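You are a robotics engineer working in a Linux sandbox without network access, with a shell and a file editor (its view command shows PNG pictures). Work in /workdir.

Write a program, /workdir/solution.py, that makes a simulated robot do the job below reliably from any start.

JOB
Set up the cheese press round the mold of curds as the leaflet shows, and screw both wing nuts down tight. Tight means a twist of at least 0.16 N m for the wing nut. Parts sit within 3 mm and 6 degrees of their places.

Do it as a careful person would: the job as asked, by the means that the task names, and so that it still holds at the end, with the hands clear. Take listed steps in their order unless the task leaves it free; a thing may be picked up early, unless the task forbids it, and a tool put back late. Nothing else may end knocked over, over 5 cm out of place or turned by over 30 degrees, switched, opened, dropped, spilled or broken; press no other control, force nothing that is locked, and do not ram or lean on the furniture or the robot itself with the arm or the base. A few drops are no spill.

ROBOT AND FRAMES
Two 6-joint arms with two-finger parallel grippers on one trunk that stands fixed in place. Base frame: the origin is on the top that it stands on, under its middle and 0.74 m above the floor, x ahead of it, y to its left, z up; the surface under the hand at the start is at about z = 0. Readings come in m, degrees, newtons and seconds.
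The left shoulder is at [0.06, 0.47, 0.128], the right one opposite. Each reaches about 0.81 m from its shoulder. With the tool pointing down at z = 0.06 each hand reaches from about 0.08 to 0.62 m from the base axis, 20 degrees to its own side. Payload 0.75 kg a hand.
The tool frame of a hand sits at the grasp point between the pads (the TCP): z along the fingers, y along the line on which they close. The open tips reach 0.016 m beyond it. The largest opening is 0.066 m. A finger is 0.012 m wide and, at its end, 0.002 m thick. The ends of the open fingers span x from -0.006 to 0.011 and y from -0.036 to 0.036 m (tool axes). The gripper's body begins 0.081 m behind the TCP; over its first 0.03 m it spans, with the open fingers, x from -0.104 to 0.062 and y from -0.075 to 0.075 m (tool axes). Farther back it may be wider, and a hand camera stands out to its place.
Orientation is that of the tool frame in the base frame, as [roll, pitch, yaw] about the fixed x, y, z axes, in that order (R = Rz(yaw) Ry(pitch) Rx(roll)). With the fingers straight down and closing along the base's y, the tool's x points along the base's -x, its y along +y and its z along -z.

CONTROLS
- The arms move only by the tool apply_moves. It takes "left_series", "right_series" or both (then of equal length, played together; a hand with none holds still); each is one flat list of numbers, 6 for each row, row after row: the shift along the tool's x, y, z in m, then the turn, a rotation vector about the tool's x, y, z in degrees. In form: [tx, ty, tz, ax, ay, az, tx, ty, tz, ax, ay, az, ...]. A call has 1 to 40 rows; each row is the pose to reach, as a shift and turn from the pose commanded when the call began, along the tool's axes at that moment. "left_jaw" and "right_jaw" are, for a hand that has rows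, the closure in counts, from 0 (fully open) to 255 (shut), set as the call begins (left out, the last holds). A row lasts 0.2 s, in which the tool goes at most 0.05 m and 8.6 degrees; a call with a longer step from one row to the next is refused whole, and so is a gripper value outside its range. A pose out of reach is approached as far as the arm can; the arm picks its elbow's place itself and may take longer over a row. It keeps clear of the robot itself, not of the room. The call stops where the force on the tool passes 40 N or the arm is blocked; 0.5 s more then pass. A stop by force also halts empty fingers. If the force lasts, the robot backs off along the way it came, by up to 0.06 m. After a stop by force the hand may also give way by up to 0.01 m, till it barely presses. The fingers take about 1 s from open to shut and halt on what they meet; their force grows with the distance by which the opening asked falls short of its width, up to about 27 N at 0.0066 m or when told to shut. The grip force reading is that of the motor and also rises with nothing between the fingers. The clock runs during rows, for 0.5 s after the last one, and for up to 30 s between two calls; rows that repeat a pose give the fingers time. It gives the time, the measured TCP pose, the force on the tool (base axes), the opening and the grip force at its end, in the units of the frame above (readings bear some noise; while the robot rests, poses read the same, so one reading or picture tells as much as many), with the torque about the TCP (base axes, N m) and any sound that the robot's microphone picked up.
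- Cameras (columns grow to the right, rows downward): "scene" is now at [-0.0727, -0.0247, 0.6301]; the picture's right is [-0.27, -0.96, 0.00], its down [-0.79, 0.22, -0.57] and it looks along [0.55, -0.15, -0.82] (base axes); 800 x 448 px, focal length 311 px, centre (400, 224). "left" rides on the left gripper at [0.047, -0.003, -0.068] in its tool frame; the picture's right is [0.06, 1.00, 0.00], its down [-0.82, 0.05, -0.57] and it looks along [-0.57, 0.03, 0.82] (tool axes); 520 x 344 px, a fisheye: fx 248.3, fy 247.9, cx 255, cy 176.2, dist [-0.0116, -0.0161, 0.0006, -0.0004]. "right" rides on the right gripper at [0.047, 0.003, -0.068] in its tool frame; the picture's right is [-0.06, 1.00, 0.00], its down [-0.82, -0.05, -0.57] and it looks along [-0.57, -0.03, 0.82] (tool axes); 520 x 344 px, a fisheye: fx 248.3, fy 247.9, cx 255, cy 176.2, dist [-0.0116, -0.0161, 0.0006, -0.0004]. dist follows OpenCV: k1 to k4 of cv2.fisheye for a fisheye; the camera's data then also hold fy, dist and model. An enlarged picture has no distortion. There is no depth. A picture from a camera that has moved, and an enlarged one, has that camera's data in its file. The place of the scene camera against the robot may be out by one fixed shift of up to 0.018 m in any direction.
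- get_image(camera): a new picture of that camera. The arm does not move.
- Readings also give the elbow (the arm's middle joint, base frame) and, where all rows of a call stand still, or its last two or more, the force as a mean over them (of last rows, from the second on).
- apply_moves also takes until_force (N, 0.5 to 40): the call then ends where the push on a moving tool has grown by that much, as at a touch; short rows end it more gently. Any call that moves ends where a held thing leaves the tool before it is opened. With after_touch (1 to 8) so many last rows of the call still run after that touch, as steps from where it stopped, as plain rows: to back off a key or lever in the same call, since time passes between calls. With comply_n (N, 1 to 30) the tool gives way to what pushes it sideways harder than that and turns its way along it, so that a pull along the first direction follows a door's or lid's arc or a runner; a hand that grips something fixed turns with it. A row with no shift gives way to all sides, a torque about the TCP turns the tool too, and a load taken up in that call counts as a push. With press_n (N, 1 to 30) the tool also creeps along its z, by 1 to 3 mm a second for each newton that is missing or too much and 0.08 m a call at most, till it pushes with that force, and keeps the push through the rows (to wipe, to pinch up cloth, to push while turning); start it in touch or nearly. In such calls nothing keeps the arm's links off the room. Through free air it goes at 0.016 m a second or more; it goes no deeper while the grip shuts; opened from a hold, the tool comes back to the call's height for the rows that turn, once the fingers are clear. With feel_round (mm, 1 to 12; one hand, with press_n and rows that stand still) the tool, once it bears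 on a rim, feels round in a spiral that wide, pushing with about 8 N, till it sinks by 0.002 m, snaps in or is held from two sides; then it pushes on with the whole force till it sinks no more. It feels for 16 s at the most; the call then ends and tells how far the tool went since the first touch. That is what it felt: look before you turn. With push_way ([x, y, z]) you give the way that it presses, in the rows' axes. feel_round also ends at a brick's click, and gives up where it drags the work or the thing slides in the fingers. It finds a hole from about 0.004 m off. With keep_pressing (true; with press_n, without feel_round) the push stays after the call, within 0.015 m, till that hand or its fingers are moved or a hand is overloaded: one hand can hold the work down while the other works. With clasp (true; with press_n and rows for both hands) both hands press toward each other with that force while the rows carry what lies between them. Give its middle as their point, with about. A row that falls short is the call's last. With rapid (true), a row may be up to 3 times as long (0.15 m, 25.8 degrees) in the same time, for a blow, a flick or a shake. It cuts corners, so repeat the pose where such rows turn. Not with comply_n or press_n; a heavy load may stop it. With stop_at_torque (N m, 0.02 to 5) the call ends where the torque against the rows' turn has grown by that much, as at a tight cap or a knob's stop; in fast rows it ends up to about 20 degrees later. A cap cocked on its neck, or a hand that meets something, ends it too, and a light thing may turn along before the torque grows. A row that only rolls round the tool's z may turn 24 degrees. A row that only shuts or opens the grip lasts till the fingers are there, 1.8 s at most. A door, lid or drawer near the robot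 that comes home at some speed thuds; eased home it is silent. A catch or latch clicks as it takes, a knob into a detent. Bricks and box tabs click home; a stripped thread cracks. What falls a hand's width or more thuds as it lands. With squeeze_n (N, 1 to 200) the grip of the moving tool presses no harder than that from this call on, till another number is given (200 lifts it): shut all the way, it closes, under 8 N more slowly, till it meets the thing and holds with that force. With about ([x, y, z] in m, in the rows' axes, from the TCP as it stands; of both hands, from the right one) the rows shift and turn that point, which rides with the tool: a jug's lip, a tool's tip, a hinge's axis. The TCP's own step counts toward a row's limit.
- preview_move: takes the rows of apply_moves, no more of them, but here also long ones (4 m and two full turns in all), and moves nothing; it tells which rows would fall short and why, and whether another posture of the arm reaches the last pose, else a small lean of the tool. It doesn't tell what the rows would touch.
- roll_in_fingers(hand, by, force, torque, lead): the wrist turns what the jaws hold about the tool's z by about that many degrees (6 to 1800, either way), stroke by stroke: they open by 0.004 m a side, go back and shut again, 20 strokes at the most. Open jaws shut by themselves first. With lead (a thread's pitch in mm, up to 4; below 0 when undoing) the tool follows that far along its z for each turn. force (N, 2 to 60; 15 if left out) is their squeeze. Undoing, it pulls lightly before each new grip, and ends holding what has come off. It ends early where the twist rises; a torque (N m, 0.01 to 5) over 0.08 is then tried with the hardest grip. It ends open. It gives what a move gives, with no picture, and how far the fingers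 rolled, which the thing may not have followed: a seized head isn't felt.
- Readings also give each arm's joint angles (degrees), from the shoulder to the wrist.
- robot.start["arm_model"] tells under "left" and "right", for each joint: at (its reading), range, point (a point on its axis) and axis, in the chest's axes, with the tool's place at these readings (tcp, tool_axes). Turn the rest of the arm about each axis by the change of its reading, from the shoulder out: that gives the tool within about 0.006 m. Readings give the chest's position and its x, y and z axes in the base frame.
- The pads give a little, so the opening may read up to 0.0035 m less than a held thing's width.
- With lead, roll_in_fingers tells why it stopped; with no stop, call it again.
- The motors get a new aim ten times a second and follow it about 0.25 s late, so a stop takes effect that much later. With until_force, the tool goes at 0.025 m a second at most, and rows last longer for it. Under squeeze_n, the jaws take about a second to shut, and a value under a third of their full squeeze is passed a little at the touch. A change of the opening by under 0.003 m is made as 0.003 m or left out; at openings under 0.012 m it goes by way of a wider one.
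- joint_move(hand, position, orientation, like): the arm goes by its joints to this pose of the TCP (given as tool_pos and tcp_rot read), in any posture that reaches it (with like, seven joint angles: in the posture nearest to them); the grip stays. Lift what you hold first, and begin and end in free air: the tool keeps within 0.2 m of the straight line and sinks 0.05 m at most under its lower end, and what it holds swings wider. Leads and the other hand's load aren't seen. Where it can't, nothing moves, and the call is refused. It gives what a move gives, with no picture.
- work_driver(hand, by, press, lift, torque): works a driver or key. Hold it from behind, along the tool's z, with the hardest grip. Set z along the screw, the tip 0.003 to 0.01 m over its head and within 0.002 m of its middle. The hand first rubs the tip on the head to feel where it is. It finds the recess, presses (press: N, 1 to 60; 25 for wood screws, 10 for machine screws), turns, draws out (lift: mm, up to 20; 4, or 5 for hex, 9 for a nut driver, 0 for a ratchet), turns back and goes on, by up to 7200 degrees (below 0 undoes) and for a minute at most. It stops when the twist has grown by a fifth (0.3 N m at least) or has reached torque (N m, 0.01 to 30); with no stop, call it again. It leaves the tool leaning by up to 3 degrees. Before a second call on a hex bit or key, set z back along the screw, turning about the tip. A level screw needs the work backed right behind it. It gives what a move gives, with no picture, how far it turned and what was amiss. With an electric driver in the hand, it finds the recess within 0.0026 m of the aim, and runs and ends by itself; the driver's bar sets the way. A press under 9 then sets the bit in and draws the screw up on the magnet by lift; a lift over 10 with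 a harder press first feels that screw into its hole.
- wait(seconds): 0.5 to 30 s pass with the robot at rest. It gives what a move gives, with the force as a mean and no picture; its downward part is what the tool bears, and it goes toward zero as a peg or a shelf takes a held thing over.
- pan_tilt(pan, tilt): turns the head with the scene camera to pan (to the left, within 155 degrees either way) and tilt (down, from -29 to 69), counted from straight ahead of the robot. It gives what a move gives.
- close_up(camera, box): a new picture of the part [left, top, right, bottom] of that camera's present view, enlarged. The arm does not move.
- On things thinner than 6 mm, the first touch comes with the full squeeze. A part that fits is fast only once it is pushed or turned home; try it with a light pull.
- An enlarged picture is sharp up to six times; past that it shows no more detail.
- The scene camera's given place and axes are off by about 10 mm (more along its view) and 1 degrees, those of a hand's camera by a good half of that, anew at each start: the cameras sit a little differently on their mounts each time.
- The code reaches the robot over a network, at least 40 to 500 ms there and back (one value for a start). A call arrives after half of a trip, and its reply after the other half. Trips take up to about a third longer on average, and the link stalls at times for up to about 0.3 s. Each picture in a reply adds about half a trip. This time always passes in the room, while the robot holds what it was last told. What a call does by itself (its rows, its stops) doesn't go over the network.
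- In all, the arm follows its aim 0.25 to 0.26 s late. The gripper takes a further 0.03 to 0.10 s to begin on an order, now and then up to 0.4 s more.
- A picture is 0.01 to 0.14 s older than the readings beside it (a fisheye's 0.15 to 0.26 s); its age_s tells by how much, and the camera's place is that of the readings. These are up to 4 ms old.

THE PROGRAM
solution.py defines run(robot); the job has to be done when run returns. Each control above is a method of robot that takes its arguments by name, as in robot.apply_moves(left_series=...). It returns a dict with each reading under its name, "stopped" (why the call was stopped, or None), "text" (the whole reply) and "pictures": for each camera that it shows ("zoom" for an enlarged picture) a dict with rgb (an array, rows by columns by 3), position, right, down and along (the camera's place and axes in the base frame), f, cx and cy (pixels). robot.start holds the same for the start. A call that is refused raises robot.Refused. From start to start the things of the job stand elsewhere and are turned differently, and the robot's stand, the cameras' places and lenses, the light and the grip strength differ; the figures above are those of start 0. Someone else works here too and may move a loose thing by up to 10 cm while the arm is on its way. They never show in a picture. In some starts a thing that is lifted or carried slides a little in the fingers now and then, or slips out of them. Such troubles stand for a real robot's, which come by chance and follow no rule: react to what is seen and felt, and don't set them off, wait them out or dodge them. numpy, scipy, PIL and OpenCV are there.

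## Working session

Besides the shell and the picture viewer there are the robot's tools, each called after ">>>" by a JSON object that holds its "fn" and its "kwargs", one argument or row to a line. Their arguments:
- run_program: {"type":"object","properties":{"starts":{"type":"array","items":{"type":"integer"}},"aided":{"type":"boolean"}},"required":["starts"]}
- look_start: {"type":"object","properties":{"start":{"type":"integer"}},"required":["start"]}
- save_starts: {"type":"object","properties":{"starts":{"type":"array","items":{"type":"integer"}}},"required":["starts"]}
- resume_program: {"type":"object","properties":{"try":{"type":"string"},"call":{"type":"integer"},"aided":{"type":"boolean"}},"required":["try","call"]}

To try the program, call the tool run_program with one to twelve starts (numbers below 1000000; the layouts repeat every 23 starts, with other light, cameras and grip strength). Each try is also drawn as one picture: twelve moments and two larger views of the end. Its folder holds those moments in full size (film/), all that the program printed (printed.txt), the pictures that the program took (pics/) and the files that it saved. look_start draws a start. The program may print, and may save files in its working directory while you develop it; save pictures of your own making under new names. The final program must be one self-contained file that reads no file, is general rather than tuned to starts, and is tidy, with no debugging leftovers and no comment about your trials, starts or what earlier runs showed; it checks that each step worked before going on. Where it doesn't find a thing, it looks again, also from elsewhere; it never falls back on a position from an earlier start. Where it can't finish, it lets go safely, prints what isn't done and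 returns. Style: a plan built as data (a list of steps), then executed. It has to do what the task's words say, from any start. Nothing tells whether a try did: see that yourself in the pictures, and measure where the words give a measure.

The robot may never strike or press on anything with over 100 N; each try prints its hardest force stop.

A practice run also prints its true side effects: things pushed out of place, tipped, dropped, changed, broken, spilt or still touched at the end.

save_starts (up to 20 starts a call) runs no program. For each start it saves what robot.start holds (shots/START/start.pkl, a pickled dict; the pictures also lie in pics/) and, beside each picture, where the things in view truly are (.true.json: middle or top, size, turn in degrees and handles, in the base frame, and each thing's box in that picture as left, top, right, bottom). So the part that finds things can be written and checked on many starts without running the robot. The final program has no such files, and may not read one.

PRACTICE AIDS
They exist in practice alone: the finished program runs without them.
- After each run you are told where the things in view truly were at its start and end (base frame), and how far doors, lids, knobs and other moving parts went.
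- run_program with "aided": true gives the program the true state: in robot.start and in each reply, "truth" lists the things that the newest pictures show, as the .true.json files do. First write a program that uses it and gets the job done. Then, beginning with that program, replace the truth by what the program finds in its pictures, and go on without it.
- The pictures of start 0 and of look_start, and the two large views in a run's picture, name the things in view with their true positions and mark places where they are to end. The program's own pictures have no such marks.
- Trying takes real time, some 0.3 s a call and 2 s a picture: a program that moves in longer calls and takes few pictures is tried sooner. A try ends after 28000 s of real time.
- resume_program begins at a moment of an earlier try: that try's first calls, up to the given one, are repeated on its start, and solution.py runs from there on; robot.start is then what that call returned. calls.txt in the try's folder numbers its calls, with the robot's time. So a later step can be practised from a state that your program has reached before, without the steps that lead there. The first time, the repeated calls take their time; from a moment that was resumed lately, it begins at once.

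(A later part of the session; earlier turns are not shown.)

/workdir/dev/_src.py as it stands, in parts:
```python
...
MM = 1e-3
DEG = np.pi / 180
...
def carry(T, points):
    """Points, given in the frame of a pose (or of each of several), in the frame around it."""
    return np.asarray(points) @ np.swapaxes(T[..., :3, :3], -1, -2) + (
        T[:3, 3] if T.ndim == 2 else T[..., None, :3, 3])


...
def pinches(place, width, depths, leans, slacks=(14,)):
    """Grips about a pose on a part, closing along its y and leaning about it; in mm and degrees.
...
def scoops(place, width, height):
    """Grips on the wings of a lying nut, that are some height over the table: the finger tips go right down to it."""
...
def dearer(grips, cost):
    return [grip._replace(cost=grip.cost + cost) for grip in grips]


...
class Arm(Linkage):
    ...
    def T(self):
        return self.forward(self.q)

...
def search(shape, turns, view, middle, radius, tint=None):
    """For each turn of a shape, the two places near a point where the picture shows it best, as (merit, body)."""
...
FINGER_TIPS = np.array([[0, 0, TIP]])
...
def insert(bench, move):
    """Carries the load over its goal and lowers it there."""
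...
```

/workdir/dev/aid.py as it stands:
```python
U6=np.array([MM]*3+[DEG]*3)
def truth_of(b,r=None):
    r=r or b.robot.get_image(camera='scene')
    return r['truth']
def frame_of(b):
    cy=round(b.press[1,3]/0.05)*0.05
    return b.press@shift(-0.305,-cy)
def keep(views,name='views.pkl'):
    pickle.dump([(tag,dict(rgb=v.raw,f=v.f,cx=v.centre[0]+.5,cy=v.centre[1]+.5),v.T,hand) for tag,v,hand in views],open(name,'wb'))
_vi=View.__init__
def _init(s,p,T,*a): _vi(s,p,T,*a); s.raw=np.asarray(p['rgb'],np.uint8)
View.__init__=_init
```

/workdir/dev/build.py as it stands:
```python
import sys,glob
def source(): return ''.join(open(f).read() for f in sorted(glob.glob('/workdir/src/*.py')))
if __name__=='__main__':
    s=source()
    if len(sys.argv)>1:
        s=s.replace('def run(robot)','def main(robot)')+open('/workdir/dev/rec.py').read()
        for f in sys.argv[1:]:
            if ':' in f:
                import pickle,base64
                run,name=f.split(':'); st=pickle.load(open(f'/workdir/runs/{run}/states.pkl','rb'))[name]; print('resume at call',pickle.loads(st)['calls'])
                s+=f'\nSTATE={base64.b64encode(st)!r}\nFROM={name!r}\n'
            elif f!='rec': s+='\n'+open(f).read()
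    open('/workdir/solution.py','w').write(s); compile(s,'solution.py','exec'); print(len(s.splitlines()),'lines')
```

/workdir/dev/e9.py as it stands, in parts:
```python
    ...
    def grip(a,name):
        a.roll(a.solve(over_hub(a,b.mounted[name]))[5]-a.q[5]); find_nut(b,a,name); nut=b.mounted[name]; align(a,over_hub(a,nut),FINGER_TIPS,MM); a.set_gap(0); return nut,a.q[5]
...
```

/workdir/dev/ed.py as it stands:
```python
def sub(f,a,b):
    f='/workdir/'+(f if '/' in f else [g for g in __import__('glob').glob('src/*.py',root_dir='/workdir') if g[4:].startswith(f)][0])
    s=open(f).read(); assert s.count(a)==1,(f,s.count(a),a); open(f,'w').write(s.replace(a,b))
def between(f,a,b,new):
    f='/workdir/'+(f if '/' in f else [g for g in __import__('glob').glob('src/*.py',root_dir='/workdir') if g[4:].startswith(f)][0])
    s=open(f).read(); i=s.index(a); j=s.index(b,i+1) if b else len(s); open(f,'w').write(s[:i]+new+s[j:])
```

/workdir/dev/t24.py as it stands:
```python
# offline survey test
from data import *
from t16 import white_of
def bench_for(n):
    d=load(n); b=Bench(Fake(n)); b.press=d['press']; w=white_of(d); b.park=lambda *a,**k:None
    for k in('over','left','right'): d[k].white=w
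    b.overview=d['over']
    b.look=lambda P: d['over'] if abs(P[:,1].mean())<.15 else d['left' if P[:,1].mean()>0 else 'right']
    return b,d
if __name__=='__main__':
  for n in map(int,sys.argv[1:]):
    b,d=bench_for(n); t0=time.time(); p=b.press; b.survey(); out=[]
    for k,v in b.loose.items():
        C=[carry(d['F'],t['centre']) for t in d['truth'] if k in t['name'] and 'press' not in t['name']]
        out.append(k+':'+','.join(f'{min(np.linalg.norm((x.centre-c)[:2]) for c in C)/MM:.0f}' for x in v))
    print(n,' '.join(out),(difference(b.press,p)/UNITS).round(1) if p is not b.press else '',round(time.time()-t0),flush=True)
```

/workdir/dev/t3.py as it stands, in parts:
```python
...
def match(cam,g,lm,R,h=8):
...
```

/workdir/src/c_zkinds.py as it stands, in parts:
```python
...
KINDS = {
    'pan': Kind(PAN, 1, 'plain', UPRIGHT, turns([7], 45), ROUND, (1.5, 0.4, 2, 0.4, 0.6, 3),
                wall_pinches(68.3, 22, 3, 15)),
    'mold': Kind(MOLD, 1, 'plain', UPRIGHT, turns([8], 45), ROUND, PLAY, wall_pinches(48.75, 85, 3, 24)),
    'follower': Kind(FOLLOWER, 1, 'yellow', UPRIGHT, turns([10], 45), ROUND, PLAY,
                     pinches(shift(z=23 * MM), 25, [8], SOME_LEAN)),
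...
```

```bash
cd /workdir/dev; python3 - <<'E'
from t21 import *
for g in KINDS['nut'].turning:
    if g.sink and g.cost>.95 and g.cost<1.05: print(g.width,g.opening,g.cost,(carry(g.T,FINGER_TIPS)/MM).round(1),g.T[:3,2].round(2))
E
grep -n "WING_GRIPS" -A2 ../src/c_zkinds.py | head; cat t33.py
```

```text
0.042 0.056 1.0 [[-0.  -0.6 14.8]] [0.   0.97 0.26]
0.042 0.056 1.0 [[ 0.   0.3 15. ]] [0.   0.99 0.13]
0.042 0.056 1.0 [[ 0.   1.1 15. ]] [0. 1. 0.]
0.042 0.056 1.0 [[ 0.   0.3 15. ]] [ 0.    0.99 -0.13]
0.042 0.056 1.0 [[-0.  -0.6 15.2]] [ 0.    0.97 -0.26]
0.042 0.056 1.0 [[ 0.   0.6 15.2]] [-0.   -0.97 -0.26]
0.042 0.056 1.0 [[-0.  -0.3 15. ]] [-0.   -0.99 -0.13]
0.042 0.056 1.0 [[-0.  -1.1 15. ]] [-0. -1. -0.]
0.042 0.056 1.0 [[-0.  -0.3 15. ]] [-0.   -0.99  0.13]
0.042 0.056 1.0 [[ 0.   0.6 14.8]] [-0.   -0.97  0.26]
52:WING_GRIPS = (pinches(WING_TIPS, 42, [7, 5, 3, 1], ANY_LEAN, (14, 8)) + dearer(scoops(WING_TIPS, 42, 2.5), 0.7)
53-              + [grip for roll in (-20, 20) for grip in scoops(WING_TIPS @ turn('z', roll * DEG), 41, 8.9)])
54-PLAY = (3, 0.7, 3, 3, 8, 3)
--
73:                WING_GRIPS + HUB_FACES + dearer(ONE_WING, 1), [0, 15, 30]),
74-}
75-
from t21 import *
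ln=lambda T:round(np.arccos(-T[2,2])/DEG)
def nm(o): return next((k for k in('STAND','LEAFLET','PRESS','BOARD','PEGS','TABLE',*[x.upper() for x in KINDS]) if globals()[k].solids is o.solids))
ims=[]
for n in map(int,sys.argv[1:]):
    b,d=surveyed(n); body=b.loose['nut'][1]
    for st in PLAN[2:10]:
        x=b.loose[st.kind][0]; place=seat(b,st); b.forget(x); b.mounted[st.name]=x.at(place.poses[0])
    k=kind_of(body); arm=b.arms[1]; fl=floors(b.boards); obs=[t for t in b.obstacles(body) if t not in fl]
    print(n,body.centre/MM,round(tilt(body.T)/DEG),'roll',round(np.arcsin(body.T[2,0])/DEG),'top az',round(np.arctan2(body.T[1,2],body.T[0,2])/DEG))
    ims.append(draw(min(d['parts'],key=lambda p:np.linalg.norm(p[1]-body.centre))[2],[body]+b.boards,sp=8))
    for w in (13,13.01,42,41):
        out=[]
        for g in k.turning:
            if abs(g.width/MM-w)>.1 or (w==13.01)!=(w<14 and abs(g.T[0,3])>.009): continue
            tools=body.T@np.array(k.symmetries)@g.T; s=strain(arm,tools,STANDOFF); ok=(tools[:,2,2]<-.5)&np.isfinite(arm.solve(tools)).all(1)
            if not ok.any(): continue
            tools=tools[ok]; balls=hand_balls(g.opening); balls[:,3]+=4*MM*(balls[:,3]>0)
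            q=np.nan_to_num(arm.solve(shift(z=np.array([0,.1,.3,.6,1])*STANDOFF)[:,None]@tools))
            be=clearance(arm,q[0],balls,fl)+g.sink; bs=np.array([clearance(arm,q,balls,[o]).min(0) for o in obs])
            for i in range(len(tools)): out.append((min(be[i]/MM,bs[:,i].min()/MM,arm.leeway(q[0,i])/DEG-4),f'below {be[i]/MM:.1f} beside {bs[:,i].min()/MM:.1f} {nm(obs[bs[:,i].argmin()])} lean {ln(tools[i])} open {g.opening/MM:.0f} gc {g.cost:.1f} strain {s[ok][i]:.1f} q {(q[0,i]/DEG).round()}'))
        out.sort(reverse=True)
        for o in out[:3]: print('  ',w,o[1])
mont(ims,'/tmp/m.png',3,500)
```

```bash
cd /workdir/dev; sed 's/if abs(g.width\/MM-w)>.1 or/if not g.sink or abs(g.width\/MM-w)>.1 or/; s/out\[:3\]/out[:6]/' t33.py > /tmp/t33b.py; cp /tmp/t33b.py t33b.py; python3 t33b.py 2; sed -n 20,26p ../src/c_zkinds.py; grep -n "^Grip" ../src/*
```

```text
2 [ 282.92 -111.07   11.02] 78 roll -1 top az -88
   42 below 3.5 beside -20.9 NUT lean 4 open 56 gc 1.0 strain 0.0 q [ 59.  24.  97.  -3.  63. 150.]
   42 below 3.5 beside -20.9 NUT lean 4 open 50 gc 1.6 strain 0.0 q [ 59.  24.  97.  -3.  63. 150.]
   42 below 3.6 beside -23.2 BAR lean 3 open 56 gc 1.0 strain 0.0 q [ 57.  20. 103.   2.  54. 145.]
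   42 below 3.6 beside -23.2 BAR lean 3 open 50 gc 1.6 strain 0.0 q [ 57.  20. 103.   2.  54. 145.]
   42 below 3.5 beside -32.5 BAR lean 4 open 56 gc 1.0 strain 0.0 q [ 59.  24.  97.  -3.  63. -30.]
   42 below 3.5 beside -32.5 BAR lean 4 open 50 gc 1.6 strain 0.0 q [ 59.  24.  97.  -3.  63. -30.]
   41 below -2.1 beside 6.7 BAR lean 20 open 49 gc 0.9 strain 0.3 q [ 65.  17. 113. -25.  41. -12.]
   41 below -2.3 beside 5.9 BAR lean 20 open 49 gc 0.9 strain 0.7 q [ 65.  17. 113. -25.  41. 168.]
   41 below -2.4 beside 5.9 BAR lean 20 open 55 gc 0.3 strain 0.7 q [ 65.  17. 113. -25.  41. 168.]
   41 below -2.5 beside 6.7 BAR lean 20 open 55 gc 0.3 strain 0.3 q [ 65.  17. 113. -25.  41. -12.]
   41 below -3.3 beside -4.4 BAR lean 21 open 55 gc 0.3 strain 0.3 q [ 67.  20. 107. -26.  51. -10.]
   41 below -2.7 beside -4.4 BAR lean 21 open 49 gc 0.9 strain 0.3 q [ 67.  20. 107. -26.  51. -10.]
    return [grip for side in (-1, 1)
            for grip in pinches(shift(*millimetres(0, side * radius, top - depth + 7)), width, [7], range(-20, 21, 5))]


def scoops(place, width, height):
    """Grips on the wings of a lying nut, that are some height over the table: the finger tips go right down to it."""
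    grips = []
../src/c_zkinds.py:42:Grip = collections.namedtuple('Grip', 'T width opening cost sink', defaults=(0.0,))
```

```bash
cd /workdir; python3 - <<'E'
import sys; sys.path.insert(0,'dev')
from ed import *
between('c_zkinds','def scoops(place','def dearer','''def scoops(place, width, height):
    """Grips on the wings of a lying nut, that are some height over the table: the finger tips go right down to it."""
    grips = []
    for side, lean in itertools.product((-90, 90), np.arange(-37.5, 38, 7.5)):
        depth = (height - 1.4 - 6.5 * abs(np.sin(lean * DEG))) / np.cos(lean * DEG)
        grips += dearer(pinches(place, width, [depth], [side + lean], (14, 8)), 0.3 + 3 * (abs(lean) > 15))
    return [grip._replace(sink=2 * MM) for grip in grips]


''')
E
cd dev; python3 t21.py 2 6; cd ..; python3 dev/build.py dev/aid.py dev/trace.py
```

```text
2 nut:R22/37(0.4,2.7)@37,-29t30 R0/0(0.0,0.4) | nut:R26/52s(4.0,6.7)@14,-8t0 L0/0(0.0,0.3) 16 s
6 nut:R16/45s(1.0,3.6)@36,-40t30 R0/0(0.0,0.4) | nut:R31/37w(1.2,3.9)@14,-8t30 L0/0(0.0,0.6) 9 s
1949 lines
```

>>> {"fn": "run_program", "kwargs": {
  "starts": [0,2,3,8,16,19],
  "aided": true
}}

```text
start 0: the program ran to its end; ended at 1482 s after 810 calls; force stops 1, the hardest at 56 N; side effects: none; picture: runs/028_start0/film.png
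truly, at the start (base frame, m): drip pan middle [0.174, 0.251, 0.02], turned -39.0 degrees; cheese mold middle [0.464, 0.299, 0.053], turned -140.0 degrees; follower disc middle [0.444, -0.352, 0.026], turned -7.0 degrees; pusher block middle [0.336, -0.332, 0.035], turned 160.0 degrees; cross bar middle [0.433, -0.45, 0.02], turned -177.0 degrees; thrust collar middle [0.19, -0.469, 0.011], turned 99.0 degrees; thrust collar middle [0.292, -0.275, 0.017], turned -153.0 degrees; wing nut middle [0.168, -0.239, 0.009], turned -91.0 degrees; wing nut middle [0.191, -0.34, 0.009], turned 61.0 degrees; blue cutting board middle [0.349, 0.299, 0.005], turned -87.0 degrees; blue peg board middle [0.363, -0.337, 0.009], turned -88.0 degrees
truly, at the end (base frame, m): drip pan middle [0.306, -0.051, 0.044], turned -107.0 degrees; cheese mold middle [0.307, -0.051, 0.079], turned 142.0 degrees; follower disc middle [0.307, -0.051, 0.105], turned 36.0 degrees; pusher block middle [0.306, -0.05, 0.124], turned 179.0 degrees; cross bar middle [0.305, -0.05, 0.159], turned -90.0 degrees; thrust collar middle [0.305, 0.05, 0.176], turned 167.0 degrees; thrust collar middle [0.305, -0.15, 0.176], turned -139.0 degrees; wing nut middle [0.305, -0.15, 0.195], turned 151.0 degrees; wing nut middle [0.305, 0.05, 0.195], turned -173.0 degrees; blue peg board middle [0.364, -0.337, 0.009], turned -88.0 degrees; blue cutting board middle [0.349, 0.299, 0.005], turned -87.0 degrees
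[134.35 -81.51   3.92] 30 0.7 s
[547]   held nut 0.55 [-1.   3.1 -0.  -1.9 -5.4  7.8] gap 41.4 err [ 0.76 -0.63 -0.95]
[550]   held nut 0.78 [-1.1  2.7  0.4 11.2  3.9  2.5] gap 41.4 err [ 0.24  0.68 -0.49]
[554]   lowered [134.6 -82.2   7.8] -> [134.4 -83.4   4.3] left 0.4 [-0.3, 0.2, 1.9] err [ 0.04 -0.14 -0.59]
[562]  seen nut 0.80 [131.98 -83.67  11.36] tilt 2.7 roll 3 err [-0.1   0.13  0.36]
[562]  move left cost 0.43 width 18 open 32 gripcost 0.0 lean 3 0 to [297.54  51.1  191.  ] 0 0.0 s
[575]   held nut 0.79 [-0.4  1.1  0.   0.6 -0.6 -0.8] gap 16.8 err [-0.15 -0.79 -0.11]
[578]   held nut 0.79 [ 0.4  0.  -0.1 -0.1 -0.9 -0.1] gap 16.8 err [-0.09 -0.02  0.63]
[584]   lowered [296.9  51.3 194.3] -> [298.   51.1 189.8] left 3.8 [0.3, 0.0, 13.2] err [ 0.41  0.   -0.48]
[587]   thread True dz -0.9 [ -4.8   7.1 -10.5] gap 15.6 err [-0.44  0.44 -0.33]
[594]  seen nut 0.77 [297.37  51.12 201.24] tilt 3.5 roll 3 err [-0.18  0.02  0.24]
[594] STEP running the left wing nut down t 1086.8
[679]   turn left twist 0.48 z 183.3 calls 16 [-1.1, 0.7, -1.4] err [0.02 0.16 0.03] stopped in row 9 (left hand): the torque grew by the amount 
[680] STEP tightening the right wing nut t 1232.4
[756]   turn right twist 0.42 z 183.9 calls 12 [-0.4, 0.6, 0.5] err [ 0.41 -0.02  0.57] stopped in row 9 (right hand): the torque grew by the amount
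[761]  seen nut 0.81 [ 299.98 -148.82  196.14] tilt 1.2 roll -1 err [0.15 0.07 1.14]
[761] SETBACK the right wing nut is not tight on its collar ['run', 'main', 'persist', 'screw']
Setback with tightening the right wing nut: the right wing nut is not tight on its collar
[765] found 2 views 0 s {}
[782]   turn right twist 0.53 z 184.3 calls 11 [0.4, 1.5, 2.4] err [ 0.63 -0.11  1.  ] stopped in row 3 (right hand): the torque grew by the amount
[787]  seen nut 0.81 [ 299.9  -148.97  195.83] tilt 1.2 roll -0 err [ 0.07 -0.08  0.83]
The right wing nut bore a twist of 0.53 N m.
[787] STEP tightening the left wing nut t 1423.8
[791]   held nut 0.53 [-0.3  0.1 -0.2 -0.   0.  20.8] gap 56.1 err [ 0.23 -0.09 -0.14]
[795]   held nut 0.58 [ 0.2 -0.1 -0.1 -0.  -0.  -0.3] gap 56.1 err [ 0.07  0.03 -0.02]
[804]   turn left twist 0.43 z 183.3 calls 10 [-2.0, 1.5, -2.0] err [ 0.06  0.03 -0.04] stopped in row 4 (left hand): the torque grew by the amount 
[809]  seen nut 0.78 [297.36  51.33 194.37] tilt 2.7 roll 3 err [-0.19  0.23 -0.63]
The left wing nut bore a twist of 0.43 N m.
[809] STEP clearing the hands t 1470.1
The press is set up and tight.
cpu 287

start 2: the program ran to its end; ended at 1685 s after 732 calls; force stops 1, the hardest at 55 N; side effects: none; picture: runs/028_start2/film.png
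truly, at the start (base frame, m): drip pan middle [0.176, 0.309, 0.019], turned -142.0 degrees; cheese mold middle [0.459, 0.353, 0.053], turned 38.0 degrees; follower disc middle [0.341, -0.187, 0.026], turned -88.0 degrees; pusher block middle [0.317, -0.385, 0.035], turned 34.0 degrees; cross bar middle [0.468, -0.361, 0.02], turned -43.0 degrees; thrust collar middle [0.184, -0.24, 0.012], turned 90.0 degrees; thrust collar middle [0.148, -0.138, 0.007], turned 92.0 degrees; wing nut middle [0.237, -0.331, 0.019], turned -21.0 degrees; wing nut middle [0.288, -0.11, 0.011], turned 1.0 degrees; cheese press base middle [0.305, 0.05, 0.095], turned -90.0 degrees; blue peg board middle [0.359, -0.252, 0.009], turned -88.0 degrees; cheese press leaflet middle [0.645, 0.05, 0.133], turned -90.0 degrees; blue cutting board middle [0.357, 0.352, 0.005], turned -91.0 degrees
truly, at the end (base frame, m): drip pan middle [0.305, 0.05, 0.044], turned -104.0 degrees; cheese mold middle [0.305, 0.051, 0.079], turned -11.0 degrees; follower disc middle [0.305, 0.052, 0.105], turned -36.0 degrees; pusher block middle [0.305, 0.052, 0.124], turned 45.0 degrees; cross bar middle [0.305, 0.051, 0.159], turned -90.0 degrees; thrust collar middle [0.305, 0.15, 0.176], turned 60.0 degrees; thrust collar middle [0.305, -0.05, 0.176], turned 80.0 degrees; wing nut middle [0.305, 0.15, 0.195], turned -133.0 degrees; wing nut middle [0.305, -0.05, 0.195], turned -25.0 degrees; blue cutting board middle [0.357, 0.352, 0.005], turned -91.0 degrees; blue peg board middle [0.359, -0.252, 0.009], turned -88.0 degrees
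o move 0.0
[449]  move right cost 3.31 width 41 open 55 gripcost 0.3 lean 15 47 to [134.35 -81.51   3.92] 30 0.7 s
[457] SETBACK the fingers missed the part ['main', 'persist', 'mount', 'take']
Setback with left wing nut: the fingers missed the part
[462] found 2 views 1 s {'nut': [[241, -289, 19]]}
[466]  seen nut 0.75 [ 242.39 -290.24   17.95] tilt 95.7 roll -18 err [ 0.43  0.04 -1.05]
[466]  no move 0.0
[466]  move right cost 4.02 width 13 open 23 gripcost 1.0 lean 24 44 to [134.35 -81.51   3.92] 30 0.8 s
[476]   held nut 0.85 [-1.2  1.7 -1.2  4.1  2.3 11.4] gap 11.6 err [ 0.31  0.74 -0.3 ]
[480]   held nut 0.85 [ 0.5  0.3 -0.4  0.3 -1.1  1.1] gap 11.6 err [ 0.19 -0.5   1.  ]
[488]   lowered [134.  -81.9   8.5] -> [137.1 -81.    3. ] left -0.9 [1.0, -4.8, 9.6] err [ 0.44 -0.59 -0.8 ]
[496]  seen nut 0.75 [130.95 -77.67  11.86] tilt 1.0 roll 1 err [-0.28  0.52  0.86]
[496]  move left cost 0.41 width 18 open 32 gripcost 0.0 lean 1 0 to [295.28 149.72 191.  ] 0 0.0 s
[513]   held nut 0.86 [-0.4 -0.4 -0.7 -0.1  1.2  0.4] gap 16.8 err [-0.53  0.21  0.79]
[516]   held nut 0.83 [ 0.4 -0.1 -0.3 -0.3 -0.8 -0.6] gap 16.8 err [-0.01 -0.37  0.63]
[522]   align 6 calls [ 1.8  0.9 -1.6  0.3  0.1  0.2]
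[525]   lowered [297.  150.7 193.4] -> [295.3 149.2 189.8] left 3.8 [-2.0, 1.0, 15.7] err [ 0.02 -0.49 -0.55]
[528]   thread True dz -1.0 [  1.7  -0.5 -19.1] gap 15.6 err [-0.29  0.06 -0.57]
[535]  seen nut 0.83 [295.   149.83 201.36] tilt 1.1 roll -0 err [-0.28  0.11  0.36]
[535] STEP running the left wing nut down t 1228.3
[610] STEP tightening the right wing nut t 1398.8
[632]   align 6 calls [ 0.1  0.9 -1.4  0.1 -0.1  0.1]
[675]   turn right twist 0.00 z 186.3 calls 8 [6.4, 11.1, 0.3] err [ 0.57 -0.36  1.04] 
[687]   turn right twist 0.00 z 185.1 calls 6 [6.3, 10.0, 2.9] err [ 0.41 -0.17  0.79] 
[699]   turn right twist 0.46 z 184.5 calls 12 [-0.6, -0.2, 0.1] err [ 0.43 -0.19  1.15] stopped in row 11 (right hand): the torque grew by the amoun
[704]  seen nut 0.79 [299.08 -50.01 194.53] tilt 0.6 roll -1 err [ 0.31  0.24 -0.47]
The right wing nut bore a twist of 0.46 N m.
[704] STEP tightening the left wing nut t 1604.3
[725]   turn left twist 0.55 z 183.4 calls 14 [0.6, -0.8, 0.0] err [-0.34 -0.4   0.12] stopped in row 22 (left hand): the torque grew by the amount
[730]  seen nut 0.59 [294.59 149.86 194.67] tilt 9.7 roll 5 err [-0.69  0.14 -0.33]
The left wing nut bore a twist of 0.55 N m.
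[730] STEP clearing the hands t 1667.9
The press is set up and tight.
cpu 262

start 3: the program ran to its end; ended at 1629 s after 828 calls; force stops 1, the hardest at 45 N; side effects: none; picture: runs/028_start3/film.png
truly, at the start (base frame, m): drip pan middle [0.197, 0.323, 0.021], turned 103.0 degrees; cheese mold middle [0.487, 0.349, 0.053], turned 167.0 degrees; follower disc middle [0.34, -0.19, 0.026], turned -90.0 degrees; pusher block middle [0.326, -0.363, 0.035], turned 103.0 degrees; cross bar middle [0.474, -0.207, 0.02], turned 69.0 degrees; thrust collar middle [0.155, -0.31, 0.007], turned 103.0 degrees; thrust collar middle [0.168, -0.132, 0.01], turned -86.0 degrees; wing nut middle [0.138, -0.135, 0.009], turned 62.0 degrees; wing nut middle [0.175, -0.39, 0.009], turned 148.0 degrees; cheese press base middle [0.305, 0.05, 0.095], turned -90.0 degrees; blue peg board middle [0.355, -0.255, 0.009], turned -90.0 degrees; cheese press leaflet middle [0.645, 0.05, 0.133], turned -90.0 degrees; blue cutting board middle [0.345, 0.347, 0.005], turned -84.0 degrees
truly, at the end (base frame, m): drip pan middle [0.306, 0.051, 0.044], turned 124.0 degrees; cheese mold middle [0.306, 0.052, 0.079], turned 124.0 degrees; follower disc middle [0.306, 0.052, 0.105], turned -63.0 degrees; pusher block middle [0.306, 0.053, 0.124], turned 169.0 degrees; cross bar middle [0.305, 0.051, 0.159], turned 90.0 degrees; thrust collar middle [0.305, -0.05, 0.176], turned 107.0 degrees; thrust collar middle [0.305, 0.15, 0.176], turned -159.0 degrees; wing nut middle [0.305, -0.05, 0.195], turned -18.0 degrees; wing nut middle [0.305, 0.15, 0.195], turned -143.0 degrees; blue cutting board middle [0.345, 0.347, 0.005], turned -84.0 degrees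; blue peg board middle [0.352, -0.25, 0.009], turned -92.0 degrees
nded pose is now the measured one
[562] found 2 views 1 s {'nut': [[308, -358, 19]]}
[566]  seen nut 0.82 [ 309.76 -359.29   18.16] tilt 91.2 roll -19 err [-0.2  -0.37 -0.84]
[566]  no move 0.0
[566]  move right cost 3.27 width 41 open 55 gripcost 0.3 lean 16 47 to [138.49 -85.65   3.92] 30 0.7 s
[575]   held nut 0.76 [-0.4  4.3  0.3  4.  -0.6  1.4] gap 40.3 err [ 0.75  0.08 -0.36]
[578]   held nut 0.81 [ 0.6  0.4 -0.2  0.7 -0.7  1. ] gap 40.3 err [ 0.04  1.41 -0.  ]
[586]   lowered [138.4 -85.5   8. ] -> [138.  -83.6   4.4] left 0.5 [-1.6, -3.7, 9.5] err [0.26 0.82 0.6 ]
[593]  seen nut 0.81 [137.23 -87.3   11.13] tilt 1.1 roll -1 err [ 0.08 -0.42  0.13]
[593]  move left cost 0.44 width 18 open 32 gripcost 0.0 lean 1 0 to [307.18 130.27 191.  ] 0 0.0 s
[606]   held nut 0.85 [-0.9  1.3  0.5  1.3  3.9 -0.3] gap 16.9 err [ 0.89  0.14 -0.69]
[610]   held nut 0.83 [-0.2 -0.2  0.1 -0.7  0.6  0.3] gap 16.9 err [ 1.27 -0.52 -0.51]
[614]   lowered [307.3 130.5 194.2] -> [307.2 130.5 190. ] left 4.0 [-0.1, 0.0, 13.8] err [-4.02 -0.72 -1.34]
[619]   thread False dz 16.3 [ 0.3 -0.4 -2.2] gap 15.8 err [-4.24 -0.81 -0.98]
[621]   held nut 0.49 [-4.2 -0.5 -0.7 -3.8 -3.1 -0.1] gap 15.8 err [ 0.22 -0.03 -0.46]
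[625]   lowered [307.8 130.6 194.8] -> [307.1 130.2 190.4] left 4.4 [-1.8, 0.4, 14.2] err [-0.11 -0.06  0.1 ]
[628]   thread True dz -1.2 [  2.7  -2.8 -17.6] gap 15.8 err [ 0.13  0.75 -0.38]
[636]  seen nut 0.82 [307.42 130.2  201.28] tilt 1.2 roll 1 err [ 0.24 -0.07  0.28]
[636] STEP running the left wing nut down t 1238.0
[708]   turn left twist 0.47 z 183.4 calls 13 [-0.5, 0.5, -0.4] err [-0.05 -0.08  0.09] stopped in row 9 (left hand): the torque grew by the amount 
[709] STEP tightening the right wing nut t 1388.5
[799]   turn right twist 0.45 z 183.7 calls 12 [-0.3, 0.3, 0.1] err [ 0.25 -0.01  0.39] stopped in row 9 (right hand): the torque grew by the amount
[804]  seen nut 0.81 [303.14 -69.49 195.92] tilt 1.0 roll -1 err [0.55 0.18 0.92]
The right wing nut bore a twist of 0.45 N m.
[804] STEP tightening the left wing nut t 1566.4
[808]   held nut 0.53 [-0.1 -0.1  0.3  0.  -0.   2.8] gap 55.8 err [0.02 0.04 0.37]
[822]   turn left twist 0.48 z 183.3 calls 11 [-1.2, 2.2, 0.4] err [ 0.18  0.18 -0.02] stopped in row 5 (left hand): the torque grew by the amount 
[827]  seen nut 0.81 [307.48 130.31 195.13] tilt 0.6 roll -0 err [0.3  0.04 0.13]
The left wing nut bore a twist of 0.48 N m.
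[827] STEP clearing the hands t 1618.2
The press is set up and tight.
cpu 267

start 8: the program ran to its end; ended at 1068 s after 617 calls; force stops 1, the hardest at 62 N; side effects: none; picture: runs/028_start8/film.png
truly, at the start (base frame, m): drip pan middle [0.194, 0.172, 0.021], turned -87.0 degrees; cheese mold middle [0.441, 0.299, 0.053], turned -83.0 degrees; follower disc middle [0.363, -0.33, 0.026], turned -19.0 degrees; pusher block middle [0.393, -0.43, 0.035], turned 25.0 degrees; cross bar middle [0.455, -0.373, 0.02], turned -93.0 degrees; thrust collar middle [0.143, -0.319, 0.007], turned -121.0 degrees; thrust collar middle [0.208, -0.441, 0.017], turned 124.0 degrees; wing nut middle [0.217, -0.324, 0.019], turned 137.0 degrees; wing nut middle [0.172, -0.381, 0.009], turned 143.0 degrees; blue cutting board middle [0.32, 0.237, 0.005], turned -89.0 degrees; blue peg board middle [0.355, -0.369, 0.009], turned -93.0 degrees
truly, at the end (base frame, m): drip pan middle [0.305, -0.051, 0.044], turned -82.0 degrees; cheese mold middle [0.306, -0.05, 0.079], turned -120.0 degrees; follower disc middle [0.306, -0.05, 0.105], turned 16.0 degrees; pusher block middle [0.306, -0.049, 0.124], turned 76.0 degrees; cross bar middle [0.305, -0.05, 0.159], turned -90.0 degrees; thrust collar middle [0.305, -0.15, 0.176], turned -127.0 degrees; thrust collar middle [0.305, 0.05, 0.176], turned 33.0 degrees; wing nut middle [0.233, -0.342, 0.021], turned -82.0 degrees; wing nut middle [0.178, -0.386, 0.009], turned 135.0 degrees; blue peg board middle [0.355, -0.369, 0.009], turned -93.0 degrees; blue cutting board middle [0.32, 0.237, 0.005], turned -89.0 degrees
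0.96    8.98] tilt 90.1 roll -19 err [ 0.29  0.29 -0.02]
[510]  no move 0.0
[512]  move right cost 5.02 width 42 open 50 gripcost 1.5999999999999999 lean 24 45 to [ 367.07 -404.93   13.92] 30 1.0 s
[520] SETBACK the fingers missed the part ['main', 'persist', 'mount', 'take']
Setback with right wing nut: the fingers missed the part
[525] found 2 views 1 s {'nut': [[237, -354, 19], [174, -376, 9]]}
[529]  seen nut 0.81 [ 236.19 -354.14   17.79] tilt 90.6 roll 18 err [-1.19 -0.65 -1.21]
[529]  no move 0.0
[532]  move right cost 4.06 width 13 open 23 gripcost 1.0 lean 16 52 to [ 304.14 -374.14   13.92] 30 1.1 s
[539] SETBACK the right arm was stopped: stopped in row 4 (right hand): the held thing left the tool; the commanded pose is now the measured one ['persist', 'mount', 'take', 'lift', 'slide']
Setback with right wing nut: the right arm was stopped: stopped in row 4 (right hand): the held thing left the tool; the commanded pose is now the measured one
[544] found 2 views 2 s {'nut': [[255, -349, 19], [174, -376, 9]]}
[548]  seen nut 0.77 [ 254.86 -349.5    19.07] tilt 90.7 roll -18 err [0.46 0.06 0.07]
[548]  no move 0.0
[548]  move right cost 3.30 width 41 open 55 gripcost 0.3 lean 16 47 to [ 371.51 -404.35   13.92] 30 0.7 s
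[558]   align 6 calls [ 1.3 -0.8  0.6 -0.  -0.2 -0.3]
[562] SETBACK the fingers missed the part ['main', 'persist', 'mount', 'take']
Setback with right wing nut: the fingers missed the part
[567] found 2 views 1 s {'nut': [[174, -376, 9], [230, -359, 21]]}
[571]  seen nut 0.80 [ 174.66 -376.61    7.75] tilt 90.9 roll -20 err [-0.64 -0.34 -1.25]
[571]  no move 0.0
[571]  no move 1.6
[596]  move right cost 3.57 width 13 open 23 gripcost 1.0 lean 10 10 to [145.85 -10.13   8.88] 90 2.9 s
[598] SETBACK the right arm cannot reach there ['mount', 'take', 'travel', 'follow', 'send', 'command']
Setback with right wing nut: the right arm cannot reach there
[603] found 2 views 1 s {'nut': [[230, -359, 21], [174, -376, 9]]}
[607]  seen nut 0.80 [ 230.32 -359.57   18.26] tilt 90.8 roll 18 err [-0.04 -1.1  -0.74]
[607]  no move 0.0
[607]  move right cost 3.60 width 41 open 55 gripcost 0.3 lean 16 47 to [ 367.07 -404.93   13.92] 30 0.6 s
[615] SETBACK the fingers missed the part ['main', 'persist', 'mount', 'take']
Setback with right wing nut: the fingers missed the part
[615] STEP clearing the hands t 1057.7
Not done: right wing nut, left wing nut, running the left wing nut down, tightening the right wing nut, tightening the left wing nut
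cpu 241

start 16: the program ran to its end; ended at 1551 s after 923 calls; force stops 5, the hardest at 48 N; side effects: none; picture: runs/028_start16/film.png
truly, at the start (base frame, m): drip pan middle [0.222, 0.315, 0.021], turned -141.0 degrees; cheese mold middle [0.458, 0.291, 0.053], turned 171.0 degrees; follower disc middle [0.34, -0.29, 0.026], turned -90.0 degrees; pusher block middle [0.556, -0.398, 0.021], turned -81.0 degrees; cross bar middle [0.349, -0.497, 0.02], turned -94.0 degrees; thrust collar middle [0.191, -0.296, 0.017], turned -67.0 degrees; thrust collar middle [0.153, -0.254, 0.007], turned -61.0 degrees; wing nut middle [0.25, -0.434, 0.019], turned -78.0 degrees; wing nut middle [0.167, -0.383, 0.009], turned 117.0 degrees; blue peg board middle [0.355, -0.355, 0.009], turned -90.0 degrees; blue cutting board middle [0.347, 0.276, 0.005], turned -82.0 degrees; cheese press base middle [0.305, -0.05, 0.095], turned -90.0 degrees
truly, at the end (base frame, m): drip pan middle [0.304, -0.05, 0.044], turned 150.0 degrees; cheese mold middle [0.304, -0.051, 0.079], turned 133.0 degrees; follower disc middle [0.305, -0.05, 0.105], turned -68.0 degrees; pusher block middle [0.305, -0.05, 0.124], turned -142.0 degrees; cross bar middle [0.305, -0.05, 0.159], turned -90.0 degrees; thrust collar middle [0.305, 0.05, 0.176], turned -29.0 degrees; thrust collar middle [0.305, -0.15, 0.176], turned -76.0 degrees; wing nut middle [0.251, -0.437, 0.019], turned -78.0 degrees; wing nut middle [0.15, 0.095, 0.009], turned -60.0 degrees; blue peg board middle [0.355, -0.355, 0.009], turned -90.0 degrees; blue cutting board middle [0.347, 0.276, 0.005], turned -82.0 degrees
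th right wing nut: the left arm was stopped: stopped in row 4 (left hand): the force on the tool passed its limit at 40 N (the readings are from after the stop); the commanded pose is now the measured one
[826]   lowered [149.9  76.4  48. ] -> [147.1  70.7   6.5] left 2.7 [-3.6, 0.8, 9.9] err [-2.1  -1.68 -2.58]
[834] found 2 views 1 s {'nut': [[145, 70, 9], [130, 91, 9]]}
[838]  seen nut 0.72 [140.44  73.23   8.62] tilt 91.5 roll 18 err [-0.19 -0.44 -0.38]
[838]  no move 0.0
[838]  move left cost 4.16 width 13 open 23 gripcost 1.0 lean 16 52 to [141.51  45.65   3.92] 30 1.5 s
[848]   held nut 0.65 [ 0.2 -0.3  0.   8.1  0.2 -6.9] gap 10.2 err [ 2.58 -1.07 -1.86]
[851]   held nut 0.78 [ -0.5  -2.4  -2.3  -8.9   1.2 -11.7] gap 10.2 err [1.15 0.04 2.35]
[855] SETBACK the left arm was stopped: stopped in row 2 (left hand): the force on the tool passed its limit at 41 N (the readings are from after the stop); the commanded pose is now the measured one ['mount', 'insert', 'align', 'slide']
Setback with right wing nut: the left arm was stopped: stopped in row 2 (left hand): the force on the tool passed its limit at 41 N (the readings are from after the stop); the commanded pose is now the measured one
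[874]   lowered [151.6  76.3  47.9] -> [149.2  73.2   5. ] left 1.0 [-3.1, -0.7, 11.2] err [-2.81 -2.38 -4.35]
[882] found 2 views 1 s {'nut': [[145, 76, 9]]}
[886]  seen nut 0.76 [144.11  75.9    8.04] tilt 91.4 roll 18 err [ 0.47  0.25 -0.96]
[886]  no move 0.0
[886]  move left cost 3.97 width 13 open 23 gripcost 1.0 lean 16 52 to [141.51  45.65   3.92] 30 2.0 s
[894]   held nut 0.65 [  1.4  -0.6  -1.5  -1.1  -7.  -14.5] gap 10.5 err [-1.88 -1.05  1.06]
[897]   held nut 0.83 [-1.2 -0.4 -1.1  0.7  4.8 -2.2] gap 10.5 err [0.6  0.01 2.02]
[901] SETBACK the left arm was stopped: stopped in row 2 (left hand): the force on the tool passed its limit at 41 N (the readings are from after the stop); the commanded pose is now the measured one ['mount', 'insert', 'align', 'slide']
Setback with right wing nut: the left arm was stopped: stopped in row 2 (left hand): the force on the tool passed its limit at 41 N (the readings are from after the stop); the commanded pose is now the measured one
[901] STEP clearing the hands t 1513.8
[918]   lowered [155.6  80.8  48.4] -> [153.8  76.8   8. ] left 4.7 [-0.3, 0.6, 9.0] err [-1.58 -1.6  -1.22]
Not done: right wing nut, left wing nut, running the left wing nut down, tightening the right wing nut, tightening the left wing nut
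cpu 277

start 19: the program ran to its end; ended at 1830 s after 818 calls; force stops 0; side effects: none; picture: runs/028_start19/film.png
truly, at the start (base frame, m): drip pan middle [0.196, 0.29, 0.021], turned 19.0 degrees; cheese mold middle [0.456, 0.393, 0.053], turned 167.0 degrees; follower disc middle [0.328, -0.192, 0.026], turned -88.0 degrees; pusher block middle [0.271, -0.426, 0.021], turned 173.0 degrees; cross bar middle [0.445, -0.253, 0.02], turned -88.0 degrees; thrust collar middle [0.194, -0.284, 0.017], turned 31.0 degrees; thrust collar middle [0.185, -0.368, 0.017], turned 73.0 degrees; wing nut middle [0.238, -0.409, 0.012], turned 114.0 degrees; wing nut middle [0.232, -0.204, 0.019], turned -91.0 degrees; blue peg board middle [0.345, -0.256, 0.009], turned -88.0 degrees; blue cutting board middle [0.343, 0.333, 0.005], turned -90.0 degrees
truly, at the end (base frame, m): drip pan middle [0.304, 0.048, 0.044], turned 55.0 degrees; cheese mold middle [0.303, 0.048, 0.079], turned 122.0 degrees; follower disc middle [0.304, 0.049, 0.105], turned -69.0 degrees; pusher block middle [0.304, 0.049, 0.124], turned -6.0 degrees; cross bar middle [0.305, 0.05, 0.159], turned -90.0 degrees; thrust collar middle [0.305, -0.05, 0.176], turned 37.0 degrees; thrust collar middle [0.305, 0.15, 0.176], turned 128.0 degrees; wing nut middle [0.121, -0.005, 0.009], turned -175.0 degrees; wing nut middle [0.305, -0.05, 0.201], turned 128.0 degrees; cheese press base middle [0.305, 0.05, 0.095], turned -90.0 degrees; blue peg board middle [0.345, -0.256, 0.009], turned -88.0 degrees; blue cutting board middle [0.343, 0.333, 0.005], turned -90.0 degrees
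8.2 ] tilt 90.9 roll -20 err [ 0.31  0.15 -0.8 ]
[798]  no move 0.0
[798]  no move 2.0
[798]  no move 4.1
[798] SETBACK no grip is free ['main', 'persist', 'mount', 'next_move']
Setback with left wing nut: no grip is free
[803] found 2 views 2 s {'nut': [[116, -6, 9]]}
[808]  seen nut 0.77 [115.92  -6.1    8.27] tilt 91.1 roll -19 err [ 0.46  0.1  -0.73]
[808]  no move 0.0
[808]  no move 1.8
[808]  no move 4.0
[808] SETBACK no grip is free ['main', 'persist', 'mount', 'next_move']
Setback with left wing nut: no grip is free
[813] found 2 views 2 s {'nut': [[116, -6, 9]]}
[818]  seen nut 0.73 [115.97  -5.88   8.8 ] tilt 90.5 roll -19 err [ 0.5   0.32 -0.2 ]
[818]  no move 0.0
[818]  no move 1.7
[818]  no move 4.0
[818] SETBACK no grip is free ['main', 'persist', 'mount', 'next_move']
Setback with left wing nut: no grip is free
[818] SETBACK the right arm cannot reach there ['main', 'persist', 'recover', 'clear_hands', 'slide']
Setback with left wing nut: the right arm cannot reach there
[818] STEP clearing the hands t 1829.0
[818] SETBACK the right arm cannot reach there ['persist', 'finish', 'clear_hands', 'slide']
Setback with clearing the hands: the right arm cannot reach there
[818] SETBACK the right arm cannot reach there ['main', 'persist', 'recover', 'clear_hands', 'slide']
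Setback with clearing the hands: the right arm cannot reach there
[818] SETBACK the right arm cannot reach there ['main', 'persist', 'recover', 'clear_hands', 'slide']
Setback with clearing the hands: the right arm cannot reach there
[818] SETBACK the right arm cannot reach there ['main', 'persist', 'recover', 'clear_hands', 'slide']
Setback with clearing the hands: the right arm cannot reach there
[818] SETBACK the right arm cannot reach there ['main', 'persist', 'recover', 'clear_hands', 'slide']
Setback with clearing the hands: the right arm cannot reach there
[818] SETBACK the right arm cannot reach there ['main', 'persist', 'recover', 'clear_hands', 'slide']
Setback with clearing the hands: the right arm cannot reach there
[818] SETBACK the right arm cannot reach there ['main', 'persist', 'recover', 'clear_hands', 'slide']
Setback with clearing the hands: the right arm cannot reach there
[818] SETBACK the right arm cannot reach there ['main', 'persist', 'recover', 'clear_hands', 'slide']
Setback with clearing the hands: the right arm cannot reach there
Not done: left wing nut, running the left wing nut down, tightening the right wing nut, tightening the left wing nut
cpu 412
```

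```bash
cd /workdir; cat > dev/sm.py <<'E'
import sys,re,glob,os
for run in sys.argv[1:]:
  for d in sorted(glob.glob(f'/workdir/runs/{run}*')):
    f=d+'/trace.txt' if os.path.exists(d+'/trace.txt') else d+'/printed.txt'
    out=[];kind=''
    for l in open(f):
        m=re.match(r'\[(\d+)\] +(.*)',l)
        if not m: continue
        c,t=m.groups()
        if t.startswith('STEP'): out.append('\n  '+' '.join(t.split()[1:-2])[:16]+':') if 0 else None; kind=t
        elif t.startswith('seen'): k=t.split()[1]; st=re.search(r'tilt ([\d.]+) roll (-?\d+)',t); last=f'{k} t{float(st[1]):.0f}r{st[2]}'
        elif t.startswith('move') and re.search('nut|collar|pusher',kind):
            m=re.search(r'move (\w)\w+ cost ([\d.]+) width (\d+) open (\d+) gripcost ([\d.]+) lean (\d+) (\d+) to \[ *([-\d.]+) +([-\d.]+) +([-\d.]+) *\] (\d+)(.*)',t)
            if float(m[10])<100: out.append(f'\n  [{c}] {last} {m[1]} w{m[3]}/{m[4]} gc{float(m[5]):.1f} {m[12][-9:] if "G" in m[12] else ""} lean {m[6]}/{m[7]} ->{float(m[8]):.0f},{float(m[9]):.0f} t{m[11]}')
        elif t.startswith('SETBACK'): out.append(f' !![{c}] '+re.sub(r'stopped in row \d+ \(\w+ hand\): |the |\(the readings.*one|; the commanded.*one','',t[8:t.rindex('[')])[:60]+'@'+'.'.join(re.findall(r"'(\w+)'",t[t.rindex('['):])[-3:]))
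    print(os.path.basename(d),''.join(out))
E
python3 dev/sm.py 028
```

```text
028_start0  !![72] part has been moved @mount.take.check_unmoved
  [197] pusher t0r0 r w42/58 gc0.0  lean 0/0 ->300,-50 t0
  [327] collar t33r25 r w22/36 gc0.0  lean 19/22 ->142,3 t30
  [389] nut t91r2 r w42/56 gc0.4  lean 31/30 ->142,74 t30
  [458] nut t88r18 r w42/56 gc4.0  lean 39/52 ->140,-80 t0
  [462] nut t88r18 r w13/23 gc1.0  lean 3/20 ->308,-362 t90
  [486] nut t88r19 r w41/55 gc0.3  lean 13/47 ->137,-85 t30 !![494] right arm was stopped: held thing left tool @take.lift.slide !![512] right arm was stopped: force on tool passed its limit at 56 @put_back.lower.press_on
  [521] nut t92r18 r w41/55 gc0.3  lean 17/47 ->137,-85 t30 !![529] fingers missed part @persist.mount.take
  [538] nut t90r-18 r w41/55 gc0.3  lean 15/47 ->134,-82 t30 !![761] right wing nut is not tight on its collar @main.persist.screw
028_start16 
  [177] pusher t89r-20 r w42/58 gc0.4  lean 21/7 ->147,56 t90
  [207] pusher t90r-11 l w42/58 gc0.0  lean 32/50 ->137,83 t10
  [235] pusher t0r-0 r w42/58 gc0.0  lean 7/8 ->300,-70 t0 !![328] part has been moved @mount.take.check_unmoved
  [423] nut t93r1 r w13/23 gc1.4  lean 42/57 ->370,-410 t0 !![576] fingers missed part @persist.mount.take
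  [588] nut t91r-19 r w13/23 gc1.4  lean 26/37 ->368,-404 t30
  [614] nut t88r19 r w41/55 gc0.3  lean 13/47 ->372,-404 t30 !![622] right arm was stopped: held thing left tool @take.lift.slide
  [631] nut t92r19 r w41/55 gc0.3  lean 17/47 ->372,-404 t30 !![639] right arm was stopped: held thing left tool @take.lift.slide
  [648] nut t127r0 r w42/56 gc0.4  lean 15/23 ->143,-11 t90
  [675] nut t91r-20 l w13/23 gc1.0  lean 27/37 ->146,82 t30
  [704] nut t91r21 l w13/23 gc1.0  lean 18/52 ->142,46 t30 !![719] left arm was stopped: force on tool passed its limit at 48 N@insert.align.slide
  [749] nut t91r19 l w13/23 gc1.0  lean 17/52 ->142,46 t30 !![762] left arm was stopped: force on tool passed its limit at 47 N@insert.align.slide
  [793] nut t91r19 l w13/23 gc1.0  lean 16/52 ->142,46 t30 !![808] left arm was stopped: force on tool passed its limit at 40 N@insert.align.slide
  [838] nut t92r18 l w13/23 gc1.0  lean 16/52 ->142,46 t30 !![855] left arm was stopped: force on tool passed its limit at 41 N@insert.align.slide
  [886] nut t91r18 l w13/23 gc1.0  lean 16/52 ->142,46 t30 !![901] left arm was stopped: force on tool passed its limit at 41 N@insert.align.slide
028_start19 
  [179] pusher t89r0 r w42/58 gc0.0  lean 36/42 ->143,-43 t10
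  [208] pusher t1r-1 l w42/58 gc0.0  lean 1/0 ->300,48 t0 !![223] left arm was stopped: held thing left tool @mount.insert.travel
  [233] pusher t88r-5 l w42/58 gc0.0  lean 5/0 ->134,16 t90
  [256] pusher t89r29 l w42/58 gc0.0  lean 37/42 ->299,366 t10 !![264] left arm was stopped: held thing left tool @take.lift.slide
  [274] pusher t89r1 l w42/58 gc0.0  lean 37/42 ->299,366 t10
  [298] pusher t0r-0 l w42/58 gc0.0  lean 0/0 ->300,48 t0 !![311] part is not seen in fingers @mount.insert.check_load
  [341] pusher t90r-4 l w42/58 gc0.0  lean 38/42 ->384,302 t10 !![348] left arm was stopped: held thing left tool @take.lift.slide
  [357] pusher t90r2 l w42/58 gc0.0  lean 53/28 ->380,304 t10
  [386] pusher t0r-0 l w42/58 gc0.0  lean 0/0 ->300,48 t0
  [519] collar t0r-0 r w22/36 gc0.4  lean 8/8 ->140,-80 t0
  [587] nut t92r20 r w13/23 gc1.4  lean 21/44 ->144,-44 t30 !![594] right arm was stopped: held thing left tool @take.lift.slide
  [604] nut t93r17 r w13/23 gc1.0  lean 21/44 ->144,-44 t30 !![635] right arm was stopped: held thing left tool @mount.insert.travel
  [645] nut t91r-19 l w13/23 gc1.0  lean 20/44 ->137,85 t30
  [714] nut t88r20 r w42/50 gc4.6  lean 40/52 ->140,-80 t0
  [716] nut t88r20 r w13/23 gc0.8  lean 20/0 ->137,-11 t90
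  [743] nut t90r18 l w41/55 gc0.3  lean 16/47 ->306,368 t30 !![755] fingers missed part @persist.mount.take !![766] no grip is free @persist.mount.next_move !![777] no grip is free @persist.mount.next_move !![788] no grip is free @persist.mount.next_move !![798] no grip is free @persist.mount.next_move !![808] no grip is free @persist.mount.next_move !![818] no grip is free @persist.mount.next_move !![818] right arm cannot reach there @recover.clear_hands.slide !![818] right arm cannot reach there @finish.clear_hands.slide !![818] right arm cannot reach there @recover.clear_hands.slide !![818] right arm cannot reach there @recover.clear_hands.slide !![818] right arm cannot reach there @recover.clear_hands.slide !![818] right arm cannot reach there @recover.clear_hands.slide !![818] right arm cannot reach there @recover.clear_hands.slide !![818] right arm cannot reach there @recover.clear_hands.slide !![818] right arm cannot reach there @recover.clear_hands.slide
028_start2 
  [189] pusher t2r-0 r w42/58 gc0.0  lean 13/15 ->297,51 t0
  [317] collar t38r12 r w22/36 gc0.2  lean 16/7 ->141,-41 t15
  [385] nut t77r0 r w42/56 gc4.0  lean 25/52 ->380,-300 t0
  [449] nut t90r-18 r w41/55 gc0.3  lean 15/47 ->134,-82 t30 !![457] fingers missed part @persist.mount.take
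  [466] nut t96r-18 r w13/23 gc1.0  lean 24/44 ->134,-82 t30
028_start3 
  [172] pusher t0r0 r w42/58 gc0.0  lean 15/15 ->305,31 t0
  [297] collar t92r-0 r w22/36 gc0.2  lean 28/30 ->142,-83 t30
  [360] nut t92r1 r w42/56 gc0.6  lean 25/37 ->266,-266 t30
  [417] nut t93r-18 r w41/55 gc3.3  lean 41/52 ->140,-80 t0 !![455] fingers missed part @persist.mount.take
  [469] nut t2r-1 r w13/19 gc1.8  lean 57/57 ->140,-80 t0 !![477] right arm was stopped: held thing left tool @take.lift.slide
  [503] nut t127r1 r w13/23 gc0.8  lean 42/20 ->312,-370 t90
  [529] nut t91r-19 r w41/55 gc0.3  lean 16/47 ->134,-82 t30 !![540] fingers missed part @persist.mount.take
  [549] nut t91r19 r w41/55 gc0.3  lean 16/47 ->138,-86 t30 !![557] right arm was stopped: held thing left tool @take.lift.slide
  [566] nut t91r-19 r w41/55 gc0.3  lean 16/47 ->138,-86 t30
028_start8  !![142] right arm was stopped: held thing left tool @take.lift.slide
  [194] pusher t0r0 r w42/58 gc0.0  lean 0/0 ->304,-41 t0
  [388] nut t92r-18 r w13/23 gc1.0  lean 27/37 ->370,-404 t30 !![398] right arm was stopped: held thing left tool @mount.insert.travel
  [409] nut t90r-19 r w42/50 gc4.6  lean 41/52 ->370,-410 t0
  [468] nut t90r-19 r w13/23 gc1.4  lean 19/0 ->137,-11 t90 !![471] right arm cannot reach there @follow.send.command
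  [499] nut t92r-20 r w13/23 gc0.8  lean 2/20 ->137,29 t90 !![501] right arm cannot reach there @follow.send.command
  [512] nut t90r-19 r w42/50 gc1.6  lean 24/45 ->367,-405 t30 !![520] fingers missed part @persist.mount.take
  [532] nut t91r18 r w13/23 gc1.0  lean 16/52 ->304,-374 t30 !![539] right arm was stopped: held thing left tool @take.lift.slide
  [548] nut t91r-18 r w41/55 gc0.3  lean 16/47 ->372,-404 t30 !![562] fingers missed part @persist.mount.take
  [596] nut t91r-20 r w13/23 gc1.0  lean 10/10 ->146,-10 t90 !![598] right arm cannot reach there @follow.send.command
  [607] nut t91r18 r w41/55 gc0.3  lean 16/47 ->367,-405 t30 !![615] fingers missed part @persist.mount.take
```

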